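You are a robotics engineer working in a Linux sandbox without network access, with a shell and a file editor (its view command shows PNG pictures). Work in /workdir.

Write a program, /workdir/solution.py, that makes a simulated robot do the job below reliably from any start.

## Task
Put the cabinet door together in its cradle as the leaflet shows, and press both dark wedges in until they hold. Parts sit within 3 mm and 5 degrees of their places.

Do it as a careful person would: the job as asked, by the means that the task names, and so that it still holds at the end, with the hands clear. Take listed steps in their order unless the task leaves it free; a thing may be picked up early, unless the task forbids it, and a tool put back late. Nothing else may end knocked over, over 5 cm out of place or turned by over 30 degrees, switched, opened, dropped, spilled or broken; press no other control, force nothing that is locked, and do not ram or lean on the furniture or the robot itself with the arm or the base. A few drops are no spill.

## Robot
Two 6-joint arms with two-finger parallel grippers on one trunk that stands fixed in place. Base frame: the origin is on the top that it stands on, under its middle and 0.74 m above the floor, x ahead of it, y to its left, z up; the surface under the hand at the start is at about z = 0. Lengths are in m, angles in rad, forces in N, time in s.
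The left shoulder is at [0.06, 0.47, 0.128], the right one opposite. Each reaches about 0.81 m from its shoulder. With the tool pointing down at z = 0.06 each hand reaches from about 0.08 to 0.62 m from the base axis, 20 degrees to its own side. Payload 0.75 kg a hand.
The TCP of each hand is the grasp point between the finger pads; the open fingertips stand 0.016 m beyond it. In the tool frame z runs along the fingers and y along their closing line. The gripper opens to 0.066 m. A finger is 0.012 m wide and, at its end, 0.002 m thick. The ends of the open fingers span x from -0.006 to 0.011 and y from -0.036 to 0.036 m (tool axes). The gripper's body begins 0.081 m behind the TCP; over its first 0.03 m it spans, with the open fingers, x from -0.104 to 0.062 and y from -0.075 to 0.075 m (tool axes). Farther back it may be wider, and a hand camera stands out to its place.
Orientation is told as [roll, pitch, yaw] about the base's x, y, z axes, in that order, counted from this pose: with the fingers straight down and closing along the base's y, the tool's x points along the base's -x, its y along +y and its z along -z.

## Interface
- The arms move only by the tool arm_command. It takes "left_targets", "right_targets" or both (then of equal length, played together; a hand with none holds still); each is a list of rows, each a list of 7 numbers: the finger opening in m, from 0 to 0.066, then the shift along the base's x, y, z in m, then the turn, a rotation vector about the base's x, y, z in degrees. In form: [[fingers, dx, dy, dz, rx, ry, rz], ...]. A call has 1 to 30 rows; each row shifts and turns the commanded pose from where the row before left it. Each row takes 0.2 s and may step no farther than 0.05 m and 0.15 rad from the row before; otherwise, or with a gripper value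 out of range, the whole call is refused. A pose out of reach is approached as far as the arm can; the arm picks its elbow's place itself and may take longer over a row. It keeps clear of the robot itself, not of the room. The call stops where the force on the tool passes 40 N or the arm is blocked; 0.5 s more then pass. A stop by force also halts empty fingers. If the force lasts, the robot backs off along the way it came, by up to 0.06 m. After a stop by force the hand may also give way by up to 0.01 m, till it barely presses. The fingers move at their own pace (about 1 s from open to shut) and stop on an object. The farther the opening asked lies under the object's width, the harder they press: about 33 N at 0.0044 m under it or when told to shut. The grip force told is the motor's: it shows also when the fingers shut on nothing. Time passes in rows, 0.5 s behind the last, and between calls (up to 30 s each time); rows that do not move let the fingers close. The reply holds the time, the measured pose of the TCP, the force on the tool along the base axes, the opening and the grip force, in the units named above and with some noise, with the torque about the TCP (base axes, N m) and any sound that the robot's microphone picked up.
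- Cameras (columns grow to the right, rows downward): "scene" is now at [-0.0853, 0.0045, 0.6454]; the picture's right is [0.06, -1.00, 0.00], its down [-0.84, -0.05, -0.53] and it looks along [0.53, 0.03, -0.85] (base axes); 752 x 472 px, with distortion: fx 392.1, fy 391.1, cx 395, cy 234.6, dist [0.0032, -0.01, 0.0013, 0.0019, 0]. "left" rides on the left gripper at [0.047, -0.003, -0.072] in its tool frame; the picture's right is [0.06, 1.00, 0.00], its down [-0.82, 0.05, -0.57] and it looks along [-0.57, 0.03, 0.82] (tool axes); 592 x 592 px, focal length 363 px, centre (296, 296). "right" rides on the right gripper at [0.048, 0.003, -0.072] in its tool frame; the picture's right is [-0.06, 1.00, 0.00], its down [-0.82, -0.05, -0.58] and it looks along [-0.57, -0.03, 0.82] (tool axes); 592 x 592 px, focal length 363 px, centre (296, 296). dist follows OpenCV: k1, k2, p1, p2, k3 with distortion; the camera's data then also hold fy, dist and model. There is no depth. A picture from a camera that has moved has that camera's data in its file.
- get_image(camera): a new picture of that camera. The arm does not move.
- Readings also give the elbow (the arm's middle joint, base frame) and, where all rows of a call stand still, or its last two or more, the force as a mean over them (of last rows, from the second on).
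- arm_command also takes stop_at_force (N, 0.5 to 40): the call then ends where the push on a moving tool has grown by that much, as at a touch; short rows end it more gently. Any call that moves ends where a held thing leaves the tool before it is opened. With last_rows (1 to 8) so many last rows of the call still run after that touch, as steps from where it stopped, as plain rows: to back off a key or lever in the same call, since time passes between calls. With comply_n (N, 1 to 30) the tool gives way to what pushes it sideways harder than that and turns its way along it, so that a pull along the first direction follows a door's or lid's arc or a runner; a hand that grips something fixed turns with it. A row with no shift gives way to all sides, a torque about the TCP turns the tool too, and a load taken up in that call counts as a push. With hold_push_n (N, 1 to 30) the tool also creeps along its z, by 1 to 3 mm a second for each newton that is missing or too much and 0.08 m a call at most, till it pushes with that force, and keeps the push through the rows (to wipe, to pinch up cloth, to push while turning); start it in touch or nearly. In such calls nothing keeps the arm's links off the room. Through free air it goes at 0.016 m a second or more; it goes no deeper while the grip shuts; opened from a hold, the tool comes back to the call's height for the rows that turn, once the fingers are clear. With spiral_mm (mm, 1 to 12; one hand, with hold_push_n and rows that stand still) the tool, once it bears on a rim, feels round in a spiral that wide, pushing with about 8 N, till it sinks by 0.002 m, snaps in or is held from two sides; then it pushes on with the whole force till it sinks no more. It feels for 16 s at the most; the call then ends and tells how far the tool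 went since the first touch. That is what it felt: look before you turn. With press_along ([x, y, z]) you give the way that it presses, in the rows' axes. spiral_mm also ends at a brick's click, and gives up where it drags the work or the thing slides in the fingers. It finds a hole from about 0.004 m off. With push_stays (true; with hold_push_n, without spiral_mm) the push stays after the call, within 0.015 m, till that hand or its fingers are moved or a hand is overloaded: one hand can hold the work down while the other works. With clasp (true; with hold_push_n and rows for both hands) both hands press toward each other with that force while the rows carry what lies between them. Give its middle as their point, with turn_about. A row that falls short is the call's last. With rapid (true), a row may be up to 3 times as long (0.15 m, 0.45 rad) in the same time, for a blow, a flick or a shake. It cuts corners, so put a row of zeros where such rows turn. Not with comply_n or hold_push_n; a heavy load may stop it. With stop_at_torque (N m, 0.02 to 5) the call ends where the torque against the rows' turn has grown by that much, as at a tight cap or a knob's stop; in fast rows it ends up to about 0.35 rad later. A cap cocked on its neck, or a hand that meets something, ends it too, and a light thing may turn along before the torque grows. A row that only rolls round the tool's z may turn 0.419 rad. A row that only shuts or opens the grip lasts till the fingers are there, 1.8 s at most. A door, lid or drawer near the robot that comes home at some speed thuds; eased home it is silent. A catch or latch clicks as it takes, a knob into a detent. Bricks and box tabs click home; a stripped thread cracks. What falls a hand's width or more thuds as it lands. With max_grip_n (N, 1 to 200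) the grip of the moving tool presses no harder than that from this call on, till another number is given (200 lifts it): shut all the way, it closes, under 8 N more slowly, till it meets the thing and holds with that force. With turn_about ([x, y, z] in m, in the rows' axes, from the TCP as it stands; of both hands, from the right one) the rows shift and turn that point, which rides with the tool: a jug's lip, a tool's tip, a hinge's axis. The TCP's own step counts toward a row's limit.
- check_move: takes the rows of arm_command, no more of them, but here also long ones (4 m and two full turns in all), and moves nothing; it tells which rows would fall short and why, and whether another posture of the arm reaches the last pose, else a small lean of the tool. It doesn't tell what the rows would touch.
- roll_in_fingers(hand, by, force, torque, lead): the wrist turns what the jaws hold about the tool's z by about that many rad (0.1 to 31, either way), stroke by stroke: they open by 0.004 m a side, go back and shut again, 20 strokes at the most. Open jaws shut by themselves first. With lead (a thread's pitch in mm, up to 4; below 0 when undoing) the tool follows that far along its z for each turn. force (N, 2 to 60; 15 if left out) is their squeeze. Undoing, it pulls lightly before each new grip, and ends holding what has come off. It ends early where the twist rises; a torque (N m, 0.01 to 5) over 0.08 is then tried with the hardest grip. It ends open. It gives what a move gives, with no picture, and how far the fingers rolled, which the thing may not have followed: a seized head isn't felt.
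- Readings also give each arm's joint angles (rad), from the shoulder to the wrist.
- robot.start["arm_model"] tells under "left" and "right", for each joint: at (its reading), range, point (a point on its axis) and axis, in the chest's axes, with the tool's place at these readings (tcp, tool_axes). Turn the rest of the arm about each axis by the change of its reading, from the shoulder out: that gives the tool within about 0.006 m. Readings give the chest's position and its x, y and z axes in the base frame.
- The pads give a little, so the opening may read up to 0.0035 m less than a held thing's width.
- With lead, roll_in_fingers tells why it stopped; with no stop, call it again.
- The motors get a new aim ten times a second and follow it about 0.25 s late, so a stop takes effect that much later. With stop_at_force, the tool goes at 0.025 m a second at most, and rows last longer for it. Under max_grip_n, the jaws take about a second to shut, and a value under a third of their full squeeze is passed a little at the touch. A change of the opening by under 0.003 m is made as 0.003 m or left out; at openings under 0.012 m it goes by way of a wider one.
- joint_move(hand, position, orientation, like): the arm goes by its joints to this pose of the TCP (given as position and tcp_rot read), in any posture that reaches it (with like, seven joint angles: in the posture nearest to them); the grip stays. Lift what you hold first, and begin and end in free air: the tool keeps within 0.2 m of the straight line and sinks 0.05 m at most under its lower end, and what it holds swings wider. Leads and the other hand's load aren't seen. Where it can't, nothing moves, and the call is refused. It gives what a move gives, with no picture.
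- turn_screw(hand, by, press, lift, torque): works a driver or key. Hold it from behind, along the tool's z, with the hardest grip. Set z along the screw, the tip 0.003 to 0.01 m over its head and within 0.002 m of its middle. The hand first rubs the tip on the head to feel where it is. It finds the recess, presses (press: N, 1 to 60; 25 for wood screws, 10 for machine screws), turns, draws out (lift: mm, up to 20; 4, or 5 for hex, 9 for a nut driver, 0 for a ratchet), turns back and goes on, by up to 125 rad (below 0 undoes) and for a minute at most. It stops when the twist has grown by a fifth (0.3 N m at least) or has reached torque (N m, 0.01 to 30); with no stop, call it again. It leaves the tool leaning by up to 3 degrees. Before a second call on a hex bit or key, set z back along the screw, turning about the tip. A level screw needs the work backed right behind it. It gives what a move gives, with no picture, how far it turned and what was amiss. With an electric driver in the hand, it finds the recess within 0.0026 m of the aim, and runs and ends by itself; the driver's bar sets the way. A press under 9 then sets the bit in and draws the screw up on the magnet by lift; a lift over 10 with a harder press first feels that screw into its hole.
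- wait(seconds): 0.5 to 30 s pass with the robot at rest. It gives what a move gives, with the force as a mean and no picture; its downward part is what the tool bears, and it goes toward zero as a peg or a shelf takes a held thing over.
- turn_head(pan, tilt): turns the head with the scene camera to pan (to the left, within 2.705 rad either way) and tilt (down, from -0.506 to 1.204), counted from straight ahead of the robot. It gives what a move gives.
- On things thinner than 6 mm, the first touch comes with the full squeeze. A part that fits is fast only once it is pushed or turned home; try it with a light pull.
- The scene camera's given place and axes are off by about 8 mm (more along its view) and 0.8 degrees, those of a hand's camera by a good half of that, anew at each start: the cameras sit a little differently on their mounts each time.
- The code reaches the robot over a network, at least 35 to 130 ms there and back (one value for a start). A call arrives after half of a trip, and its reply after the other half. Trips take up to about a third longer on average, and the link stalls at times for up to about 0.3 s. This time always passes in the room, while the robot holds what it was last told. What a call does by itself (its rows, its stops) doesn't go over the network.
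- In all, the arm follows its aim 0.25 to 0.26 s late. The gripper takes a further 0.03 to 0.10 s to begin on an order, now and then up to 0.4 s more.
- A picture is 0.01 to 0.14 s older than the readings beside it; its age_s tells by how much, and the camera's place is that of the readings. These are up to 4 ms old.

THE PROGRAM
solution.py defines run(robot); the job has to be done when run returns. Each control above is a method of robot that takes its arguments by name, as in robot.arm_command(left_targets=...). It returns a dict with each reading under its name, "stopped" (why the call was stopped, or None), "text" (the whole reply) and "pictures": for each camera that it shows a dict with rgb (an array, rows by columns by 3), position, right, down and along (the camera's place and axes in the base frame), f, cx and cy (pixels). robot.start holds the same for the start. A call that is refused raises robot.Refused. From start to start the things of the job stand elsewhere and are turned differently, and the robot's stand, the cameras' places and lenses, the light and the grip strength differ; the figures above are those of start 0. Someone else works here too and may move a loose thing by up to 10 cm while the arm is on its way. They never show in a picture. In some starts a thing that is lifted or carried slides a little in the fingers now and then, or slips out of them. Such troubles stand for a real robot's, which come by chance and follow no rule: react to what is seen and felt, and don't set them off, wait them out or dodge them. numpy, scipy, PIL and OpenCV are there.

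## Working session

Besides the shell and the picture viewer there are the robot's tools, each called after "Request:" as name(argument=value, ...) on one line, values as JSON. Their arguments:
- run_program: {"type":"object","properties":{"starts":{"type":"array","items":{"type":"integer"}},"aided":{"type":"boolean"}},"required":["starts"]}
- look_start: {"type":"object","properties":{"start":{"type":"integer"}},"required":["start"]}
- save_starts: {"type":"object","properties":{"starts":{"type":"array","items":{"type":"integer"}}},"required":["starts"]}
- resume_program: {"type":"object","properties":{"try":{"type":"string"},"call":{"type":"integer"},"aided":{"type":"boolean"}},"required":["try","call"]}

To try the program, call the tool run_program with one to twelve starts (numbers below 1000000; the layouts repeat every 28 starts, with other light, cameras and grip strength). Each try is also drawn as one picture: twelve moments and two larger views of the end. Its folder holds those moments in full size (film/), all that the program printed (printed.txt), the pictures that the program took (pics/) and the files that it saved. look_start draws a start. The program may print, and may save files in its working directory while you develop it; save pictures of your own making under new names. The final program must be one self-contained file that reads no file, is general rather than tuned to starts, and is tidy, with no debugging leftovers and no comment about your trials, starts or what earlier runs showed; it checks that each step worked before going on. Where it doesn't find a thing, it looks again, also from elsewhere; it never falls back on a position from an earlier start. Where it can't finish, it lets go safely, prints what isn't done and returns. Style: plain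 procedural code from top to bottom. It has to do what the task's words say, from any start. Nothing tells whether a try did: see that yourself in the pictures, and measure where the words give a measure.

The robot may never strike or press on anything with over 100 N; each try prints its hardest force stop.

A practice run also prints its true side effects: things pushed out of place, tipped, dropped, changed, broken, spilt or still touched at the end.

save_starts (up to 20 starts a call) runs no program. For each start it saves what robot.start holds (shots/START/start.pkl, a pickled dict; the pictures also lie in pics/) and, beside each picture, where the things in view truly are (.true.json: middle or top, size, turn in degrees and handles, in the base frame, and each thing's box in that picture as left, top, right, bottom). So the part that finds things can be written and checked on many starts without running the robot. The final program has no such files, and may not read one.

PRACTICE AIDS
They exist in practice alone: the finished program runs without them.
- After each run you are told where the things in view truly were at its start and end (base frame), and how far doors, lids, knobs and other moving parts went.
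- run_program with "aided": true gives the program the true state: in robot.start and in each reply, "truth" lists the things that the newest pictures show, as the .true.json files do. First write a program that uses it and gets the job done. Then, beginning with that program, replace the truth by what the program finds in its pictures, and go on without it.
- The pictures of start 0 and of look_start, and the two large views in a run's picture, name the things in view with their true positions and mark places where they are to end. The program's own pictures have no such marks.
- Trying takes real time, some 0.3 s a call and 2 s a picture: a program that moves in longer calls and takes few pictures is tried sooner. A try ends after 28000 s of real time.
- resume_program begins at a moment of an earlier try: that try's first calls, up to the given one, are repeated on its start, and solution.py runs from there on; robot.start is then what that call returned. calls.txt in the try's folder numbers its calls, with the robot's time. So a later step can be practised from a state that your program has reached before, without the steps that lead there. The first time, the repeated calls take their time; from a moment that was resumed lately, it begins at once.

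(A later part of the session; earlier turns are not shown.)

```bash
cd /workdir; sed -n 1,330p src/h_carry.py
```

```text
# ---------------------------------------------------------------- choosing holds

HOVER = 0.012           # above the height at which a part begins to enter
HAND_OVER = 1.2         # its cost against that of awkward holds
HOPELESS = 6.0          # the cost of a hold that is hardly worth trying

# Per kind: its leading points; the heights above its seat at which they pass a rim, at which it is checked
# and at which it is let go; how far it is lifted at first; how far from its middle and how hard it is pushed home.
FITS = {"rail": {"tips": [(0, 0, -RAIL_END)], "rims": (0.044, 0.035),
                 "check": 0.0, "release": 0.0, "lift": 0.065, "push": (0, 15)},
        "panel": {"tips": [(0, -0.06, -0.068), (0, 0.06, -0.068)], "rims": (0.173, 0.129, 0.009),
                  "check": 0.02, "release": 0.02, "lift": 0.065, "push": (0.015, 15)},
        "upper stile": {"tips": [(0, -PITCH, -0.0225), (0, PITCH, -0.0225)], "rims": (0.044, 0.035, 0.008),
                        "check": 0.0, "release": 0.0, "lift": 0.065, "push": (0.1, 20)},
        "wedge": {"tips": [(0, 0, -WEDGE_END)], "rims": (0.0305,),
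                  "check": 0.018, "release": 0.01, "lift": 0.042, "push": (0, 30)}}
FITS["end rail"] = FITS["middle rail"] = FITS["rail"]


def lift_for(thing):
    return np.array([0, 0, FITS[thing["kind"]]["lift"]])


def seats_for(job, kind):
    """The poses in the door that are still free for this kind of part."""
    ends = [shift(y=-PITCH, z=RAIL_HEIGHT), turn(z=np.pi) @ shift(y=-PITCH, z=RAIL_HEIGHT)]
    wedge = shift(y=0.1685, z=DOOR_TOP - 0.0065)
    seats = {"rail": ends + [shift(z=RAIL_HEIGHT)], "end rail": ends, "middle rail": [shift(z=RAIL_HEIGHT)],
             "panel": [shift(y=side * PITCH / 2, z=PANEL_HEIGHT) for side in (1, -1)],
             "upper stile": [shift(z=UPPER_HEIGHT)], "wedge": [wedge, turn(z=np.pi) @ wedge]}[kind]
    taken = [thing["seat"][:3, 3] for thing in job["things"].values() if thing["state"] == "placed"]
    return [seat for seat in (job["jig"] @ seat for seat in seats)
            if all(length(seat[:3, 3] - place) > 0.01 for place in taken)]


def cheapest(plans):
    return min(plans, key=lambda plan: plan["cost"], default=None)


def shunned(arm, tools):
    """A cost for tool poses that are like those in which this arm has failed."""
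    unlike = [((tools - failed)[:, :3] ** 2).sum(1) @ [2, 2, 2, 1500] for failed in arm["failed"]]
    return 0.8 * np.exp(-np.reshape(unlike, (len(unlike), len(tools)))).sum(0)


def holds(arm, tools, widths, way, bodies):
    """Those of the tool poses that the arm can come in to and can carry from along way.

    Gives their numbers, their postures (backed off, at the part, half way, at the end of the way) and costs.
    """
    chains = np.stack([tools @ shift(z=-BACK_OFF), tools, shift(*way / 2) @ tools, shift(*way) @ tools], 1)
    index, joints, cost = reachable(arm, chains)
    room = np.full(len(index), ROOM)
    for stage in (1, 0, 2, 3):
        for width in np.unique(widths):
            alive = (room > 0.001) & (widths[index] == width)
            if alive.any():
                room[alive] = np.minimum(room[alive], room_for(arm, joints[alive, stage], bodies, width + 0.01))
    kept = room > 0.001
    return index[kept], joints[kept], (cost + shunned(arm, tools[index]) + 90 * np.maximum(0.008 - room, 0))[kept]


def seat_holds(job, arm, name, seat, tools, widths):
    """Like holds, for putting the part into this seat; the tool poses are given in the seat's frame."""
    fit = FITS[job["things"][name]["kind"]]
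    return holds(arm, seat @ shift(z=fit["release"]) @ tools, widths,
                 seat[:3, 2] * (fit["rims"][0] + HOVER - fit["release"]), bodies_of(job, name))


def good_grasps(job, arm, name):
    """The grasps with which this arm could put the part into a free seat, with their widths and costs."""
    kind = job["things"][name]["kind"]
    tools, widths, costs = GRASPS[kind]
    good = []
    for seat in seats_for(job, kind):
        index, _, cost = seat_holds(job, arm, name, seat, tools, widths)
        good += [(flip @ tools[index], widths[index], costs[index] + cost) for flip in SYMMETRIES[kind]]
    return [np.concatenate(part) for part in zip(*good)]


def some_of(costs, count, rng):
    """Numbers of the cheapest and of some others."""
    order = np.argsort(costs)
    return np.r_[order[:count // 3], rng.permutation(order[count // 3:])[:count - count // 3]].astype(int)


def partners(grasps, tool, width, count, rng):
    """Those of the grasps with which a second hand can take the part from this hold."""
    index = np.nonzero(grasps[0][:, :3, 2] @ tool[:3, 2] < 0.4)[0]
    index = index[some_of(grasps[2][index], count, rng)]
    tools, widths, costs = (part[index] for part in grasps)
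    apart = np.zeros(len(index))
    for each in np.unique(widths):
        apart[widths == each] = hands_apart(tools[widths == each], each, tool, width)
    kept = apart > 0.002
    return tools[kept], widths[kept], (costs + 60 * np.maximum(0.012 - apart, 0))[kept]


def plan_pick(job, name, onward=True, hands=HANDS):
    """The cheapest way to pick the part up, counting the hand-overs on its way into the door, or None."""
    thing, rng = job["things"][name], job["rng"]
    good = {hand: good_grasps(job, arm, name) if onward else GRASPS[thing["kind"]] for hand, arm in job["arms"].items()}
    plans = []
    for hand in hands:
        arm = job["arms"][hand]
        for direct, (tools, widths, costs) in ((True, good[hand]), (False, GRASPS[thing["kind"]])):
            index, joints, cost = holds(arm, thing["pose"] @ tools, widths, lift_for(thing), bodies_of(job, name))
            cost = cost + costs[index] + rng.uniform(0, 0.05, len(index))
            for k in some_of(cost, 3 if direct else 60, rng):
                total = cost[k] + (0 if direct else HAND_OVER)
                if total > min((plan["cost"] for plan in plans), default=np.inf):
                    continue
                if not direct:
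                    after = partners(good[OTHER[hand]], tools[index[k]], widths[index[k]], 200, rng)[2]
                    total += after.min(initial=3 * HAND_OVER)
                plans.append({"cost": total, "arm": arm, "grasp": tools[index[k]], "width": widths[index[k]],
                              "joints": joints[k]})
    return cheapest(plans)


def plan_tweeze(job, name):
    """How to take a wedge out of a tight place with the very fingertips, at any slant that there is room for."""
    thing, rng, count = job["things"][name], job["rng"], 5000
    bodies, plans = bodies_of(job, name), []
    for (axis, width), slack in itertools.product(enumerate((0.0074, 0.009, 2 * WEDGE_END)), (0.008, 0.013)):
        lines = np.outer(rng.choice([-1, 1], count), np.eye(3)[axis])
        ways = (rng.normal(size=(count, 3)) * 0.6 - thing["pose"][2, :3]) * (lines == 0)
        ways /= np.linalg.norm(ways, axis=1)[:, None]
        depth, along = rng.uniform(-0.0005, 0.004, count), rng.uniform(-0.016, 0.019, count) * (axis < 2)
        square = pose(np.stack([np.cross(lines, ways), lines, ways], 2), depth[:, None] * ways + np.outer(along, (0, 0, 1)))
        slant = rng.normal(size=(count, 3)) * [1, 0, 1] * 0.002 / width
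        grasps = square @ pose(Rotation.from_rotvec(slant).as_matrix()) @ shift(*-FINGERTIP)
        tools, balls = thing["pose"] @ grasps, hand_balls(width + slack)
        placed = placed_balls(tools[:, :3, :3], tools[:, :3, 3], balls)
        room = np.minimum(gaps_to(bodies, placed, balls[:, 3]) + 0.001,
                          gaps_to([(SHAPES["wedge"], thing["pose"])], placed, balls[:, 3]))
        costs = (-600 * np.minimum(room, 0.004) - 300 * depth + 20 * np.abs(along)
                 + 1.5 * np.linalg.norm(slant, axis=1) + 2 * tools[:, 2, 2])
        kept = np.nonzero((room > 0.0015) & ((placed[..., 2] - balls[:, 3]).min(1) > 0.001))[0]
        for arm in job["arms"].values():
            index, joints, cost = holds(arm, tools[kept], np.full(len(kept), width + slack - 0.01), lift_for(thing), bodies)
            plans += [{"cost": costs[k] + extra, "arm": arm, "width": width, "opening": width + slack, "joints": chain,
                       "grasp": shift(*-0.0015 * thing["pose"][2, :3]) @ grasps[k], "hold": square[k] @ shift(*-FINGERTIP)}
                      for k, chain, extra in zip(kept[index], joints, cost)]
    return cheapest(plans)


def midair(job, arm, count):
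    """Poses for the held part out in the open, with the arm's postures there and backed off, and their costs."""
    frames = pose(Rotation.from_quat(job["rng"].normal(size=(count, 4))).as_matrix(),
                  job["rng"].uniform((0.12, -0.15, 0.26), (0.4, 0.15, 0.44), (count, 3)))
    tools = frames @ inverse(arm["grip"])
    index, joints, cost = reachable(arm, np.stack([tools, tools @ shift(z=-BACK_OFF)], 1))
    return frames[index], joints, cost + 0.15 * np.abs(joints[:, 0] - arm["joints"]) @ LEVERS


def plan_hand_over(job, giver, grasps):
    """Where the other hand can take the held part with one of these grasps, or None."""
    taker, rng = job["arms"][OTHER[giver["hand"]]], job["rng"]
    tools, widths, costs = partners(grasps, inverse(giver["grip"]), giver["width"], 600, rng)
    if not len(tools):
        return None
    costs = costs + shunned(taker, tools)
    frames, joints, cost = midair(job, giver, 12000)
    grasp = np.argsort(costs)[(rng.random(len(frames)) ** 2 * len(tools)).astype(int)]
    takes = frames @ tools[grasp]
    index, other_joints, other_cost = reachable(taker, np.stack([takes @ shift(z=-BACK_OFF), takes], 1))
    bodies, load = bodies_of(job, giver["held"]), load_of(job, giver)
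    for k in np.argsort(cost[index] + other_cost + costs[grasp[index]])[:150]:
        giving, taking = joints[index[k]], other_joints[k]
        if (room_for(giver, giving, bodies + arm_bodies(taker, taking[1])[3:], OPEN, load).min() > ROOM
                and room_for(taker, taking, bodies + arm_bodies(giver, giving[0])[3:], OPEN).min() > ROOM):
            return {"giving": giving[0], "joints": taking, "grasp": tools[grasp[index[k]]],
                    "width": widths[grasp[index[k]]], "arm": taker}
    return None


# ---------------------------------------------------------------- taking parts

def widest(arm, joints, width, bodies):
    """An opening that leaves room both round a part of this width and to the bodies."""
    openings = np.minimum(width + np.array([0.024, 0.018, 0.014, 0.01]), OPEN)
    rooms = [min(room_for(arm, joints, bodies, opening).min(), (opening - width) / 2) for opening in openings]
    return openings[int(np.argmax(np.round(rooms, 3)))]


def back_off(job, arm):
    steer(job, arm, tool_of(arm) @ shift(z=-BACK_OFF))


def close_on(job, name, plan):
    """Goes in from the backed-off pose and shuts the fingers on the part; backs off again if that fails."""
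    arm, opening = plan["arm"], plan["arm"]["opening"]
    goal = job["things"][name]["pose"] @ plan["grasp"]
    settle(job, arm, goal @ shift(z=-0.03), tries=1)
    for back in (0.02, 0.01, 0):
        steer(job, arm, goal @ shift(z=-back))
        if length(difference(goal @ shift(z=-back), tool_of(arm))[:3]) > 0.006:
            break
    else:
        if settle(job, arm, goal, tries=3) < 0.004:
            set_fingers(job, arm, 0)
            call(job, "wait", seconds=0.5)
            if -0.0045 < arm["width"] - plan["width"] < 0.003 and arm["width"] > 0.003:
                return
            set_fingers(job, arm, opening)
    back_off(job, arm)
    raise RuntimeError(f"the fingers did not get hold of the {job['things'][name]['kind']}")


def check_unmoved(thing, before, grasp, leeway=1):
    change = difference(thing["pose"] @ grasp, before @ grasp) / leeway
    if length(change[:3]) > 0.01 or length(change[3:]) > 0.15:
        raise RuntimeError(f"the {thing['kind']} has shifted")


def pick(job, name, plan):
    arm, thing = plan["arm"], job["things"][name]
    thing["misses"] += 1
    arm["failed"].append(thing["pose"] @ plan["grasp"])
    set_fingers(job, arm, plan.get("opening") or widest(arm, plan["joints"][:2], plan["width"], bodies_of(job, name)))
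    travel(job, arm, plan["joints"][0])
    before = thing["pose"]
    if refit(job, name, singly(job, "scene", arm["hand"]), spread_of(0.002, 0.015)) < 1:
        lose(job, name)
    check_unmoved(thing, before, plan["grasp"])
    close_on(job, name, plan)
    arm.update(held=name, grip=inverse(plan.get("hold", plan["grasp"])))
    arm["failed"].pop()
    thing.update(state="held", misses=0, tries=0)
    steer(job, arm, shift(*lift_for(thing)) @ tool_of(arm))
    measure_held(job, arm, *singly(job, "scene", arm["hand"]))


def hand_over(job, giver, plan):
    taker, name = plan["arm"], giver["held"]
    park(job, taker)
    travel(job, giver, plan["giving"])
    set_fingers(job, taker, plan["width"] + 0.016)
    planned = job["things"][name]["pose"]
    measure_held(job, giver, *singly(job, giver["hand"], "scene"))
    check_unmoved(job["things"][name], planned, plan["grasp"])
    travel(job, taker, plan["joints"][0])
    measure_held(job, giver, *singly(job, taker["hand"]))
    taker["failed"].append(plan["grasp"])
    close_on(job, name, plan)
    taker["failed"].pop()
    giver["held"] = None
    taker.update(held=name, grip=inverse(plan["grasp"]))
    set_fingers(job, giver, giver["width"] + 0.012)
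    back_off(job, giver)
    measure_held(job, taker, *singly(job, "scene", taker["hand"]))
    park(job, giver)


def door_to_come(job, kind):
    """The parts that will stand in the cradle by the time that this kind of part is wanted."""
    kinds = ("rail", "panel") if kind == "upper stile" else ("rail",)
    return [(SHAPES[each], seat) for each in kinds for seat in seats_for(job, each)]


def room_round(job, name, frames, margin):
    """For each of these poses of a part, its distance from the other things and the door to come, less the margin."""
    thing = job["things"][name]
    rim = load_balls(SHAPES[thing["kind"]], pose())
    bodies = bodies_of(job, name) + door_to_come(job, thing["kind"]) + POLE + list(map(base_of, job["arms"].values()))
    return gaps_to(bodies, placed_balls(frames[:, :3, :3], frames[:, :3, 3], rim), rim[:, 3] + margin)


def prospect(job, name, frame):
    """What it would cost to take the part on to the door from this pose."""
    moved = {**job, "things": {**job["things"], name: {**job["things"][name], "pose": frame}}}
    plan = plan_pick(moved, name) or plan_scoop(moved, name)
    return min(plan["cost"], HOPELESS) if plan else HOPELESS


def set_down(job, arm):
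    """Lays the held part on a free spot of the table, where it can be taken again beside the growing door.

    Where the hold allows no pose in which the part would rest, it is let go as low as can be.
    """
    name, rng, count = arm["held"], job["rng"], 12000
    thing = job["things"][name]
    shape = SHAPES[thing["kind"]]
    rests = np.array([pose()] if thing["kind"] == "upper stile" else
                     [turn(*way * np.pi / 2) for way in np.vstack([np.eye(3)[:2], -np.eye(3)[:2]])])
    frames = rests[rng.integers(len(rests), size=count)]
    tilted = rng.random(count) < 0.4
    tilts = Rotation.from_rotvec(rng.normal(size=(count, 3)) * 0.4 * tilted[:, None]).as_matrix()
    frames[:, :3, :3] = about(2, rng.uniform(-np.pi, np.pi, count)) @ tilts @ frames[:, :3, :3]
    frames[:, :2, 3] = rng.uniform((0.05, -0.3), (0.55, 0.4), (count, 2))
    drop = rng.choice([0, 0, 0, 0, 0.004, 0.008, 0.014, 0.025], count)
    frames[:, 2, 3] = drop - (frames[:, 2, :3] @ np.vstack(shape["solids"]).T).min(1)
    room = room_round(job, name, frames, 0.012)
    frames, tilted, drop, room = (part[room > 0] for part in (frames, tilted, drop, room))
    index, joints, cost = holds(arm, frames @ inverse(arm["grip"]), np.full(len(frames), arm["width"] + 0.01),
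                                lift_for(thing), bodies_of(job, name) + door_to_come(job, thing["kind"]))
    if not len(index):
        raise RuntimeError(f"there is no free spot for the {thing['kind']}")
    cost = (cost - 30 * room[index] + 0.5 * np.abs(joints[:, 1] - arm["joints"]) @ LEVERS
            + tilted[index] * (8 + 50 * frames[index, 2, 3]) + 700 * drop[index])
    best = min(some_of(cost, 12 if thing["kind"] == "wedge" else 6, rng),
               key=lambda k: 0.5 * cost[k] + prospect(job, name, frames[index[k]]))
    frame, joints, falls = frames[index[best]], joints[best], tilted[index[best]] or drop[index[best]] > 0
    park(job, job["arms"][OTHER[arm["hand"]]])
    travel(job, arm, joints[-1])
    settle(job, arm, shift(z=0.008) @ frame @ inverse(arm["grip"]), tries=1)
    steer(job, arm, shift(z=-0.003) @ frame @ inverse(arm["grip"]))
    arm["held"] = None
    thing.update(state="loose", pose=frame, moves=thing["moves"] + 1, tumbled=thing["tumbled"] or falls)
    set_fingers(job, arm, widest(arm, joints[:2], arm["width"], bodies_of(job, name)))
    back_off(job, arm)
    if falls or refit(job, name, singly(job, arm["hand"], "scene"), spread_of(0.002, 0.015)) < 1:
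        lose(job, name)


# ---------------------------------------------------------------- telling which way round a part is

def read_taper(job, name):
    """Looks closely at a fallen wedge, at one face after another, to tell its head from its tip."""
    thing = job["things"][name]
    guesses = thing["pose"] @ np.array([turn(x=flip) @ turn(z=roll) for flip in (0, np.pi) for roll in (0, np.pi / 2)])
    place, merits, views = thing["pose"][:3, 3], np.zeros(4), []
    for attempt in range(5):
        def facing(view, joints):
            return 2 * abs(unit(view["pose"][:3, 3] - place) @ thing["pose"][:3, attempt % 2])

        for hand in sorted(HANDS, key=lambda hand: length(SHOULDER[hand] - place)):
            park(job, job["arms"][OTHER[hand]])
            seen = look_at(job, job["arms"][hand], skin_of(thing), (0.13, 0.2 + 0.04 * attempt), facing, [name])
```

```bash
cd /workdir; sed -n 331,540p src/h_carry.py
```

```text
            if seen:
                break
        views += seen
        for k, frame in enumerate(guesses if seen else ()):
            for doubt in (spread_of(0.003, 0.06), spread_of(0.001, 0.03)):
                found = fit_body(seen, SHAPES["wedge"], bodies_of(job, name), frame, doubt, job["rng"])
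                frame = found["pose"]
            merits[k] += found["support"] + found["worth"]
        if len(views) > 1 and np.diff(np.sort(merits))[-1] > 0.15:
            break
    thing.update(pose=guesses[merits.argmax()], tumbled=False)
    if refit(job, name, [views], spread_of(0.002, 0.05)) < 1:
        lose(job, name)


def edge_points(kind, side):
    """Rows of points across one edge of a rail or stile: its two rims, and between them where a groove would be."""
    runs = np.linspace(-0.052, 0.052, 21)
    if kind == "upper stile":
        runs = np.sign(runs + 0.001) * (0.025 + 2 * np.abs(runs))
    points = np.array([[(x, side * 0.0225, run) for x in (-0.007, -0.0025, 0, 0.0025, 0.007)] for run in runs])
    return points[..., [0, 2, 1]] if kind == "upper stile" else points


def show_edge(job, arm, points):
    """Turns this edge of the held part to the scene camera, and gives the picture."""
    frames, joints, cost = midair(job, arm, 12000)
    sights = np.einsum("nij,ni->nj", frames[:, :3, :3], job["scene"][0][:3, 3] - frames[:, :3, 3])
    far = np.linalg.norm(sights, axis=1)
    sights /= far[:, None]
    facing = sights @ unit(points.mean((0, 1)))
    cost = cost + 4 * far + 3 * np.abs(np.abs(sights[:, 0]) - 0.45) + 9 * np.maximum(0.6 - facing, 0)
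    best = np.argsort(cost)[:250]
    best = best[room_for(arm, joints[best, 0], obstacles_for(job, arm), arm["width"], load_of(job, arm)) > ROOM]
    if not len(best):
        raise RuntimeError("the part can't be turned to the camera")
    for k in best:
        view = {**job["scene lens"], "pose": job["scene"][0], "robot": arm_bodies(arm, joints[k, 0])}
        shown = showing(view, apply(frames[k], points).reshape(-1, 3), []).reshape(-1, 5).all(1)
        cost[k] += 10 * max(0.55 - shown.mean(), 0)
    travel(job, arm, joints[best[cost[best].argmin()], 0])
    views = pictures(job, "scene")
    measure_held(job, arm, views)
    return views[0]


def groove_contrast(job, name, view, points):
    """How much the middle of this edge differs in brightness from its rims."""
    points = apply(job["things"][name]["pose"], points.reshape(-1, 3))
    shown = showing(view, points, bodies_of(job, name)).reshape(-1, 5).all(1)
    light = np.log(colours_at(view, project(view, points)[0]).mean(1) + 4).reshape(-1, 5)[shown]
    if len(light) < 5:
        return None
    light = np.median(light - light[:, [0, 4]].mean(1, keepdims=True), 0)
    return np.abs(light[1:4]).max() - abs(light[0])


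def read_grooves(job, arm):
    """Finds out which edges of the held part have a groove: that tells the rails apart, and a stile's underside."""
    name = arm["held"]
    thing, grooved = job["things"][name], {}
    for side in (1, -1):
        points = edge_points(thing["kind"], side)
        for _ in range(4):
            contrast = groove_contrast(job, name, show_edge(job, arm, points), points)
            if contrast is not None and not 0.12 < contrast < 0.3:
                grooved[side] = contrast >= 0.3
                break
    stile, both = thing["kind"] == "upper stile", all(grooved.values())
    kind = "upper stile" if stile else "middle rail" if both else "end rail"
    if len(grooved) < 2 or not any(grooved.values()) or (stile and both) or not seats_for(job, kind):
        raise RuntimeError(f"the {thing['kind']}'s grooves can't be made out")
    if not grooved[-1 if stile else 1]:
        arm["grip"] = arm["grip"] @ (turn(y=np.pi) if stile else turn(z=np.pi))
    thing.update(kind=kind, pose=tool_of(arm) @ arm["grip"], tumbled=False)


# ---------------------------------------------------------------- working with the fingertips

def touches(job, name, spot, way):
    """The ways to set the shut fingertips on this spot of a part, down its z, and to move them along way."""
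    tools = spot @ np.array([turn(x=np.pi) @ turn(z=roll) @ turn(y=lean) @ shift(*-FINGERTIP)
                             for roll in np.radians(np.arange(0, 360, 15)) for lean in (0, 0.2, -0.2, 0.4, -0.4)])
    plans = []
    for hand, arm in job["arms"].items():
        index, joints, cost = holds(arm, tools, np.zeros(len(tools)), way, bodies_of(job, name))
        cost = cost + 4 * (1 + tools[index, :3, 2] @ spot[:3, 2]) + length(SHOULDER[hand] - spot[:3, 3])
        plans += [{"cost": cost[k], "arm": arm, "tool": inverse(spot) @ tools[index[k]], "joints": joints[k], "way": way}
                  for k in range(len(index))]
    return plans


def feel_down(job, arm, touch, deepest):
    """Lowers the fingertips in short steps, from just above this tool pose, until they bear on something."""
    settle(job, arm, shift(z=0.005) @ touch, [FINGERTIP], (1, 1, 0.3))
    for _ in range(12):
        before = apply(tool_of(arm), FINGERTIP)[2]
        sunk = apply(touch, FINGERTIP)[2] - before
        steer(job, arm, shift(z=-sunk - 0.005) @ touch)
        if before - apply(tool_of(arm), FINGERTIP)[2] < 0.001 or sunk > deepest:
            return


def drag(job, name):
    """Draws a lying part along the table with the fingertips, toward more room for the hands."""
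    thing = job["things"][name]
    thing["moves"] += 1
    place, shape = thing["pose"][:3, 3], SHAPES[thing["kind"]]
    aside = shape["high"] * (shape["high"] == shape["high"].max()) * job["rng"].uniform(-0.7, 0.7) * (thing["moves"] > 2)
    above = apply(thing["pose"], aside) + [0, 0, 1]
    hull = solid_of([np.vstack(shape["solids"])], WOOD)
    spot = shift(*above - [0, 0, cast([(hull, thing["pose"])], above, np.array([[0, 0, -1.0]]))[0][0]])
    ways = np.array([(far * np.cos(angle), far * np.sin(angle), 0)
                     for angle in np.arange(16) * np.pi / 8 for far in (0.04, 0.09, 0.15)])
    room = np.array([room_round(job, name, np.array([shift(*way * share) @ thing["pose"] for way in ways]),
                                0.02 * (share == 1)) for share in np.linspace(0, 1, 7)])
    costs = (-60 * room[-1] + 4 * np.linalg.norm((place + ways - job["jig"][:3, 3]) * [1, 0.6, 0], axis=1)
             + job["rng"].uniform(0, 0.3 * thing["moves"], len(ways)))
    free = (room[1:-1].min(0) > np.minimum(room[0], 0.005) - 0.002) & (room[-1] > -0.02) & on_table(place + ways, 0.08)
    plans = []
    for k in np.argsort(costs):
        plan = free[k] and len(plans) < 14 and cheapest(touches(job, name, spot, ways[k]))
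        if plan:
            cost = plan["cost"] + 0.5 * costs[k] + prospect(job, name, shift(*ways[k]) @ thing["pose"])
            plans.append({**plan, "cost": cost})
    if not plans:
        raise RuntimeError(f"the {thing['kind']} lies where the fingers can't take it")
    plan = cheapest(plans)
    arm, touch = plan["arm"], spot @ plan["tool"]
    set_fingers(job, arm, 0)
    travel(job, arm, plan["joints"][0])
    try:
        feel_down(job, arm, touch, 0.006)
        steer(job, arm, shift(*plan["way"]) @ shift(z=-0.003) @ tool_of(arm))
    finally:
        thing["pose"] = shift(*plan["way"]) @ thing["pose"]
        steer(job, arm, shift(z=BACK_OFF) @ tool_of(arm))
    park(job, arm)
    thing.update(state="lost", misses=0)


def plan_scoop(job, name):
    """How to get one finger under the rim of a fallen panel, which is too wide for the jaws; or None."""
    if job["things"][name]["kind"] != "panel":
        return None
    frame = job["things"][name]["pose"]
    up = np.array([np.copysign(1, frame[2, 0]), 0, 0])
    options = []
    for inward, half in (((0, 0, 1), 0.068), ((0, 0, -1), 0.068), ((0, 1, 0), 0.0605), ((0, -1, 0), 0.0605)):
        for roll, pitch, depth, opening in itertools.product(
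                (1, -1), np.radians((0, 10, 20, 29, 33)), (0.008, 0.014, 0.025, 0.045), (0.035, OPEN)):
            rim = pose(np.array([np.cross(roll * up, inward), roll * up, inward]).T, -half * np.array(inward))
            grasp = rim @ shift(*[0, 0, depth] - FINGERTIP)
            under = rim @ turn(x=roll * pitch) @ shift(*[0, roll * (opening / 2 - 0.0006), depth] - FINGERTIP)
            outside = shift(*np.multiply(inward, -depth - 0.015)) @ under
            raised = under @ shift(y=roll * max(2 * half * np.sin(pitch) - opening / 2, 0))
            chain = frame @ np.array([shift(*0.035 * up) @ outside, outside, under, raised])
            options.append({"tools": np.array([*chain, shift(z=0.065) @ chain[-1]]), "opening": opening, "grasp": grasp,
                            "cost": pitch - 40 * depth + 0.5 * abs(inward[1])})
    plans = []
    for arm in job["arms"].values():
        for index, joints, cost in zip(*reachable(arm, np.array([option["tools"] for option in options]))):
            option = options[index]
            room = room_for(arm, joints, bodies_of(job, name), option["opening"], floor=-0.003).min()
            if room > 0.002:
                cost += option["cost"] + shunned(arm, option["tools"][2:3])[0]
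                plans.append({**option, "arm": arm, "joints": joints, "cost": cost})
    return cheapest(plans)


def scoop(job, name, plan):
    """Slides the lower finger under the panel's rim, tips the panel up with it and shuts the jaws."""
    arm, thing = plan["arm"], job["things"][name]
    thing["misses"] += 1
    arm["failed"].append(plan["tools"][2])
    set_fingers(job, arm, plan["opening"])
    travel(job, arm, plan["joints"][0])
    before = thing["pose"]
    if refit(job, name, singly(job, "scene", arm["hand"]), spread_of(0.002, 0.015)) < 1:
        lose(job, name)
    check_unmoved(thing, before, plan["grasp"])
    above, outside, under, raised, lifted = thing["pose"] @ inverse(before) @ plan["tools"]
    if min(apply(outside, FINGERTIP + [0, side * plan["opening"] / 2, 0])[2] for side in (1, -1)) < 0.007:
        feel_down(job, arm, outside, 0.008)
        under, raised = shift(z=tool_of(arm)[2, 3] - outside[2, 3] - 0.001) @ np.array([under, raised])
    else:
        settle(job, arm, outside)
    steer(job, arm, under)
    steer(job, arm, under @ shift(z=0.002))
    steer(job, arm, raised)
    set_fingers(job, arm, 0)
    call(job, "wait", seconds=0.5)
    if arm["width"] < 0.004:
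        set_fingers(job, arm, plan["opening"])
        back_off(job, arm)
        lose(job, name)
    arm["failed"].pop()
    arm.update(held=name, grip=inverse(plan["grasp"]))
    thing.update(state="held", misses=0, tries=0)
    steer(job, arm, lifted)
    measure_held(job, arm, *singly(job, arm["hand"], "scene"))
```

```bash
cd /workdir; cat src/i_job.py
```

```text
# ---------------------------------------------------------------- putting parts in

def plan_put(job, arm):
    """The best seat for the part as it is held now, or None."""
    kind = job["things"][arm["held"]]["kind"]
    flips = np.array(SYMMETRIES[kind])
    plans = []
    for seat in seats_for(job, kind):
        index, joints, cost = seat_holds(job, arm, arm["held"], seat, flips @ inverse(arm["grip"]),
                                         np.full(len(flips), arm["width"]))
        plans += [{"cost": cost[k], "seat": seat, "flip": flips[index[k]], "joints": joints[k]}
                  for k in range(len(index))]
    return min(plans, key=lambda plan: plan["cost"] + 3 * length(plan["seat"][:3, 3] - SHOULDER[arm["hand"]])
               * (kind == "wedge"), default=None)


def watch(job, arm, name, frame, points, keep_off=()):
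    """Takes the free hand to where its camera best adds to the scene camera in placing these points of a part."""
    body, others, marks = (SHAPES[job["things"][name]["kind"]], frame), bodies_of(job, name), jig_points(job)
    scene = {**job["scene lens"], "pose": job["scene"][0], "robot": arm_bodies(job["arms"][OTHER[arm["hand"]]])}
    known = np.linalg.inv(spread_of(0.003, 0.03)) + sharpness(scene, body, others) / 4
    points = apply(frame, points)
    carries = np.array([carried_to(frame[:3, 3], point)[:3] for point in points])

    def liking(view, joints):
        doubt = carries @ np.linalg.inv(known + sharpness(view, body, others)) @ np.swapaxes(carries, 1, 2)
        blur = np.einsum("nii,i->", doubt, [1, 1, 0.2]) / len(points) + 0.0002 ** 2
        return 0.5 * showing(view, marks, bodies_of(job)).mean() - 0.6 * np.log(blur)

    around = np.vstack([points + offset for offset in job["rng"].normal(size=(16, 3)) * [0.006, 0.008, 0.006]])
    for near in 0.4 * np.ptp(around, axis=0).max() + np.array([0.13, 0.22, 0.33]):
        views = look_at(job, arm, around + [0, 0, 0.012], (near, near + 0.11), liking, [name], keep_off)
        if views:
            break
    return views


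def tips_of(thing):
    """How far each of the part's leading points is from its place in the door, along the seat's axes."""
    tips = np.array(FITS[thing["kind"]]["tips"])
    return apply(inverse(thing["seat"]) @ thing["pose"], tips) - tips


def height_of(thing):
    return tips_of(thing)[:, 2]


def astray(thing):
    return np.abs(tips_of(thing)[:, :2]).max()


def line_up(job, arm, watcher, rim):
    """Brings the held part's leading points just over a rim that they have to pass."""
    thing = job["things"][arm["held"]]
    fit = FITS[thing["kind"]]
    for _ in range(4):
        if hand_room(job, arm, fit["release"], arm["width"]) < -0.001:
            raise RuntimeError(f"the {thing['kind']} has turned too far in the hand")
        settle(job, arm, thing["seat"] @ shift(z=rim + 0.004) @ inverse(arm["grip"]),
               apply(arm["grip"], fit["tips"]), (1, 1, 0.3))
        before = tips_of(thing)
        measure_held(job, arm, pictures(job, watcher["hand"], "scene"))
        if np.abs(before - tips_of(thing)).max() < 0.001:
            return


def wiggle(job, arm, thing, height, radius):
    """Moves the part round in small circles while it bears lightly on what has stopped it."""
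    twist = radius / PITCH if thing["kind"] == "upper stile" else 0
    follow(job, arm, [thing["seat"] @ shift(radius * np.cos(angle) * (not twist or angle < 7), radius * np.sin(angle), height)
                      @ turn(z=twist * np.cos(angle) * (angle > 7)) @ inverse(arm["grip"])
                      for angle in np.arange(17) * np.pi / 4] + [thing["seat"] @ shift(z=height) @ inverse(arm["grip"])])


def lower(job, arm, thing, stop, radius):
    """Lowers the lined-up part to this height. Where it catches or is turned aside, it ends after a wiggle."""
    fit = FITS[thing["kind"]]
    height, stalls = height_of(thing).mean(), 0
    while height > stop + 0.001 and stalls < 3:
        near_rim = any(-0.006 < height - rim < 0.012 for rim in fit["rims"])
        aim = max(height - (0.005 if near_rim else 0.01), stop - 0.002)
        edge_toward(job, arm, thing["seat"] @ shift(z=aim) @ inverse(arm["grip"]), apply(arm["grip"], fit["tips"]),
                    (1, 1, 0.7), False)
        if height - height_of(thing).mean() < 0.3 * (height - aim) or astray(thing) > 0.004:
            if height > stop + 0.003:
                return wiggle(job, arm, thing, max(aim, height - 0.007), radius)
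            stalls += 1
        height = height_of(thing).mean()


def pass_rim(job, arm, watcher, rim):
    """Takes a panel just past a rim. A corner that catches turns it in the hand; then it is lifted and set aside."""
    thing = job["things"][arm["held"]]
    for _ in range(5):
        lower(job, arm, thing, rim - 0.004, 0.0017)
        measure_held(job, arm, pictures(job, watcher["hand"], "scene"))
        heights = height_of(thing)
        if heights.max() < rim - 0.001:
            return True
        line_up(job, arm, watcher, max(rim, heights.max()))
        arm["grip"] = arm["grip"] @ shift(y=np.clip(0.3 * (heights[1] - heights[0]), -0.0008, 0.0008))
    return False


def ease_in(job, arm, watcher):
    """Lowers the part to where it is checked, and looks at it after each catch. Gives True if it is in its slot."""
    thing = job["things"][arm["held"]]
    check, rims = FITS[thing["kind"]]["check"], FITS[thing["kind"]]["rims"]
    if thing["kind"] == "panel" and not all(pass_rim(job, arm, watcher, rim) for rim in rims[:2]):
        return False
    for radius in (0.0017, 0.0023, 0.0029, 0.0029, 0.0017):
        lower(job, arm, thing, check, radius)
        measure_held(job, arm, pictures(job, watcher["hand"], "scene"))
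        if length(difference(thing["pose"], thing["seat"])[3:]) > 0.12 or astray(thing) > 0.008:
            break
        if height_of(thing).max() < check + 0.005:
            return True
    return False


def hand_room(job, arm, height, opening):
    """The clearance that the arm would have with its part at this height over the seat."""
    tool = job["things"][arm["held"]]["seat"] @ shift(z=height) @ inverse(arm["grip"])
    joints = postures(arm["hand"], tool, arm["errors"])[int(arm["joints"][4] < 0)]
    return room_for(arm, joints, bodies_of(job, arm["held"]), opening)[0] if np.isfinite(joints).all() else -1


def lowest_free(job, arm):
    """How low the held part can be taken before the hand comes too near the door."""
    height = FITS[job["things"][arm["held"]]["kind"]]["release"]
    while height > 0.005 and hand_room(job, arm, height - 0.002, arm["width"] + 0.01) > 0.003:
        height -= 0.002
    return height


def draw_out(job, arm):
    """Lifts the held part straight up if it stands in the door."""
    thing = job["things"][arm["held"]]
    corners = np.vstack(SHAPES[thing["kind"]]["solids"])
    for seat in seats_for(job, thing["kind"]):
        height = apply(thing["pose"], corners)[:, 2].min() - apply(seat, corners)[:, 2].min()
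        rise = FITS[thing["kind"]]["rims"][0] + HOVER - height
        if length(thing["pose"][:2, 3] - seat[:2, 3]) < 0.02 and 0.008 < rise < 0.2:
            steer(job, arm, shift(z=rise) @ tool_of(arm))


def put(job, arm, plan):
    """Lines the held part up over its seat, lowers it in and lets go."""
    name, watcher = arm["held"], job["arms"][OTHER[arm["hand"]]]
    thing, seat = job["things"][name], plan["seat"]
    fit = FITS[thing["kind"]]
    arm["grip"] = arm["grip"] @ plan["flip"]
    thing["seat"] = seat
    park(job, watcher)
    travel(job, arm, plan["joints"][-1])
    planned = thing["pose"]
    views = watch(job, watcher, name, planned, fit["tips"], [body for at in plan["joints"] for body in arm_bodies(arm, at)])
    measure_held(job, arm, pictures(job, arm["hand"]), views + pictures(job, "scene"))
    check_unmoved(thing, planned, inverse(arm["grip"]), 2)
    for _ in range(3):
        line_up(job, arm, watcher, fit["rims"][0])
        if ease_in(job, arm, watcher):
            break
        draw_out(job, arm)
    else:
        arm["failed"].append(seat @ shift(z=fit["release"]) @ inverse(arm["grip"]))
        raise RuntimeError(f"the {thing['kind']} doesn't go in")
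    thing["pose"] = seat @ shift(z=height_of(thing).mean())
    arm["grip"] = inverse(tool_of(arm)) @ thing["pose"]
    lower(job, arm, thing, lowest_free(job, arm), 0.0012)
    arm["held"] = None
    thing.update(state="placed", pushes=0, puts=thing["puts"] + 1, pose=seat @ shift(z=height_of(thing).mean() / 2))
    set_fingers(job, arm, widest(arm, plan["joints"][:2], arm["width"], bodies_of(job, name)))
    back_off(job, arm)
    check_placed(job, name, pictures(job, *HANDS, "scene"))


def check_placed(job, name, views):
    """Measures how high a part stands in the door. One that has left its slot counts as loose again."""
    thing = job["things"][name]
    thing["pose"] = thing["seat"] @ shift(z=max(height_of(thing).mean(), 0))
    doubt = own_spread(thing["seat"], np.array([0.0005, 0.0007, 0.003]), np.array([0.015, 0.005, 0.005]))
    if refit(job, name, [[view for view in views if view.get("fitted")]], doubt) < 1:
        lose(job, name)
    if not in_slot(thing):
        thing["state"] = "loose"
        raise RuntimeError(f"the {thing['kind']} stands askew")


def push_home(job, name):
    """Presses on the top of a placed part, on the side that stands higher, with the shut fingertips."""
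    thing = job["things"][name]
    fit = FITS[thing["kind"]]
    top = np.r_[0, fit["push"][0] * np.sign(fit["tips"][height_of(thing).argmax()][1]), SHAPES[thing["kind"]]["high"][2]]
    thing["pushes"] += 1
    plan = cheapest(touches(job, name, pose(thing["seat"][:3, :3], apply(thing["pose"], top)), np.zeros(3)))
    if not plan:
        raise RuntimeError(f"the {thing['kind']} can't be reached from above")
    arm, watcher = plan["arm"], job["arms"][OTHER[plan["arm"]["hand"]]]
    park(job, watcher)
    set_fingers(job, arm, 0)
    travel(job, arm, plan["joints"][0])
    views = watch(job, watcher, name, thing["pose"], [top], [body for at in plan["joints"] for body in arm_bodies(arm, at)])
    check_placed(job, name, views + pictures(job, arm["hand"], "scene"))
    touch, snaps = pose(thing["seat"][:3, :3], apply(thing["pose"], top)) @ plan["tool"], job["snaps"]
    try:
        feel_down(job, arm, touch, height_of(thing).max() + 0.003)
        for share in (0.5, 0.7, 0.9, 1, 1, 0.3):
            if thing["kind"] == "wedge" and job["snaps"] == snaps:
                top[1] -= 0.0008        # it only snaps fast if its head doesn't lean outward
            press(job, arm, thing["seat"] @ shift(*top) @ plan["tool"], fit["push"][1] * share)
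    finally:
        thing["fast"] |= job["snaps"] > snaps
        steer(job, arm, shift(z=BACK_OFF) @ touch)
    thing["pose"] = shift(z=-height_of(thing).mean() / 2) @ thing["pose"]
    check_placed(job, name, pictures(job, *HANDS, "scene"))


def seated(thing):
    """Whether the part is down in its seat, and a wedge also has snapped fast."""
    if thing["state"] != "placed" or thing["kind"] == "wedge":
        return thing["state"] == "placed" and thing["fast"] and height_of(thing).max() < 0.0035
    return height_of(thing).mean() < 0.0025 and height_of(thing).max() < 0.0035


# ---------------------------------------------------------------- the job

STEPS = [["rail 1", "rail 2", "rail 3"], ["panel 1", "panel 2"], ["upper stile"], ["wedge 1", "wedge 2"]]
PUSHES = 2              # on a part that stands proud, before it is taken out and put in anew
ROUNDS = 70             # of work on the door, of which about 22 are needed if nothing goes wrong


def lying_on(job, name):
    """The loose things that would be lifted along with this one."""
    thing = job["things"][name]
    points = apply(thing["pose"], SHAPES[thing["kind"]]["points"])
    lifted = np.vstack([points + [0, 0, lift] for lift in (0.008, 0.02, 0.035)])
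    return [other for other, loose in job["things"].items()
            if other != name and loose["state"] == "loose" and loose["pose"][2, 3] > thing["pose"][2, 3] - 0.005
            and loose["kind"] in RAILS and within(SHAPES["rail"], apply(inverse(loose["pose"]), lifted), -0.002).any()]


def hemmed_in(job, name):
    """Whether the growing door would keep the hands from taking this part well."""
    thing = job["things"][name]
    tools, widths, costs = GRASPS[thing["kind"]]
    around, least = bodies_of(job, *(other for other in LOOSE if other != "leaflet")), []
    for bodies in (around, around + door_to_come(job, thing["kind"])):
        found = [holds(arm, thing["pose"] @ tools, widths, lift_for(thing), bodies) for arm in job["arms"].values()]
        least.append(min((cost + costs[index]).min(initial=9) for index, _, cost in found))
    return least[1] > least[0] + 0.4


def in_the_way(job):
    """Whether the upper stile should be moved aside now, before the door grows beside it."""
    stile = job["things"]["upper stile"]
    return stile["moves"] < 2 and not lying_on(job, "upper stile") and hemmed_in(job, "upper stile")


def take_one(job, names):
    """Picks up one of the named parts: the uppermost first, and before others one that the door would hem in."""
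    things = job["things"]
    order = sorted(names, key=lambda name: 0.01 * things[name]["misses"] + len(lying_on(job, name))
                   - things[name]["pose"][2, 3] - 0.03 * (things[name]["kind"] in RAILS and hemmed_in(job, name)))
    for name in order:
        if things[name]["kind"] == "wedge" and things[name]["tumbled"]:
            read_taper(job, name)
        lying = things[name]["pose"][2, 3] < 0.025
        plan = not (lying and things[name]["misses"] > 2) and plan_pick(job, name)
        if plan:
            return pick(job, name, plan)
        plan = things[name]["kind"] == "wedge" and plan_tweeze(job, name)
        if plan:
            pick(job, name, plan)
            return set_down(job, plan["arm"])
        plan = things[name]["misses"] < 5 and plan_scoop(job, name)
        if plan:
            return scoop(job, name, plan)
    drag(job, min(order, key=lambda name: things[name]["moves"] // 2))


def deliver(job, arm):
    """Puts the held part into the door, after handing it over where this hold won't do."""
    name, thing = arm["held"], job["things"][arm["held"]]
    thing["tries"] += 1
    if thing["tries"] > 7:
        arm["held"] = None
        set_fingers(job, arm, OPEN)
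        lose(job, name)
    draw_out(job, arm)
    if thing["tries"] > 4:
        thing.update(kind=LOOSE.get(name, thing["kind"]), tumbled=True)
        return set_down(job, arm)
    if thing["kind"] == "rail" or (thing["kind"] == "upper stile" and thing["tumbled"]):
        read_grooves(job, arm)
    for _ in range(5):
        taker = job["arms"][OTHER[arm["hand"]]]
        plan = plan_put(job, arm)
        if plan and plan["cost"] < HAND_OVER:
            return put(job, arm, plan)
        better = plan_hand_over(job, arm, good_grasps(job, taker, name))
        if plan and not better:
            return put(job, arm, plan)
        if not better and thing["kind"] != "wedge":
            better = plan_hand_over(job, arm, GRASPS[thing["kind"]])
        if not better:
            break
        hand_over(job, arm, better)
        arm = taker
    set_down(job, arm)
    raise RuntimeError(f"no hold was found with which the {thing['kind']} can be put in")


def plan_relay(job, name, waiting):
    """How to take a wedge on from its slot to the other one, where the next wedge would be hard to bring."""
    thing = job["things"][name]
    if thing["kind"] != "wedge" or thing["pushes"] or not waiting:
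        return None
    taken, free, stock = (frame[:3, 3] for frame in (thing["seat"], seats_for(job, "wedge")[0],
                                                     job["things"][waiting[0]]["pose"]))
    if length(free - stock) < length(taken - stock):
        return None
    onward = plan_pick(job, name, hands=[min(HANDS, key=lambda hand: length(SHOULDER[hand] - free))])
    direct = plan_pick(job, waiting[0])
    return onward if onward and not (direct and direct["cost"] < onward["cost"] + 0.4) else None


def unfinished(thing):
    """Whether there is still something to be tried with this part."""
    tried_all = thing["state"] == "placed" and thing["pushes"] >= PUSHES and (thing["puts"] >= 4 or thing["fast"])
    return not seated(thing) and not tried_all


def build_door(job):
    """Does the next thing toward the finished door. Gives True once there is nothing more to do."""
    things = job["things"]
    holder = next((arm for arm in job["arms"].values() if arm["held"]), None)
    if not holder and any(thing["state"] == "lost" for thing in things.values()):
        check_loose(job)
    step = next((names for names in STEPS if any(unfinished(things[name]) for name in names)), [])
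    proud = [name for name in step if things[name]["state"] == "placed" and unfinished(things[name])]
    waiting = [name for name in step if things[name]["state"] != "placed"]
    if holder and holder["held"] not in step:
        set_down(job, holder)
    elif holder:
        deliver(job, holder)
    elif proud and things[proud[0]]["pushes"] >= PUSHES:
        things[proud[0]]["state"] = "loose"
    elif proud:
        relay = plan_relay(job, proud[0], waiting)
        if relay:
            park(job, job["arms"][OTHER[relay["arm"]["hand"]]])
            pick(job, proud[0], relay)
        else:
            push_home(job, proud[0])
    elif waiting:
        if check_loose(job):
            return False
        aside = things["upper stile"]["state"] == "loose" and "upper stile" not in step and in_the_way(job)
        plan = aside and plan_pick(job, "upper stile", onward=False)
        if plan:
            pick(job, "upper stile", plan)
        else:
            take_one(job, waiting)
    return not (holder or step) and not check_loose(job)


def clear_hands(job):
    for arm in job["arms"].values():
        if arm["held"]:
            draw_out(job, arm)
            set_down(job, arm)
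    for arm in job["arms"].values():
        park(job, arm)
    return True


def recover(job):
    """Opens fingers that have shut on something by chance, and measures a held part anew after a knock."""
    for arm in job["arms"].values():
        if not arm["held"] and arm["opening"] == 0 and arm["width"] > 0.003:
            set_fingers(job, arm, arm["width"] + 0.012)
        if arm.pop("knocked", False) and arm["held"]:
            measure_held(job, arm, *singly(job, "scene", arm["hand"]))


def persist(job, step, most):
    """Repeats a step until it tells that its work is done. Gives up if one trouble comes again and again."""
    troubles = []
    for _ in range(most):
        try:
            recover(job)
            if step(job):
                return True
            troubles = []
        except RuntimeError as trouble:
            print(f"Trouble: {trouble}.")
            troubles.append(str(trouble))
            if troubles[-7:].count(troubles[-1]) == 7:
                break
    return False


def run(robot):
    job = begin(robot)
    if persist(job, find_jig, 3) and persist(job, survey, 3):
        persist(job, build_door, ROUNDS)
    clear = persist(job, clear_hands, 5)
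    missing = [name for names in STEPS for name in names if name not in job["things"] or not seated(job["things"][name])]
    print(f"Not done: {', '.join(missing)}." if missing else "The door is together and both wedges hold.")
    if not clear:
        print("Not done: taking the hands clear.")
```

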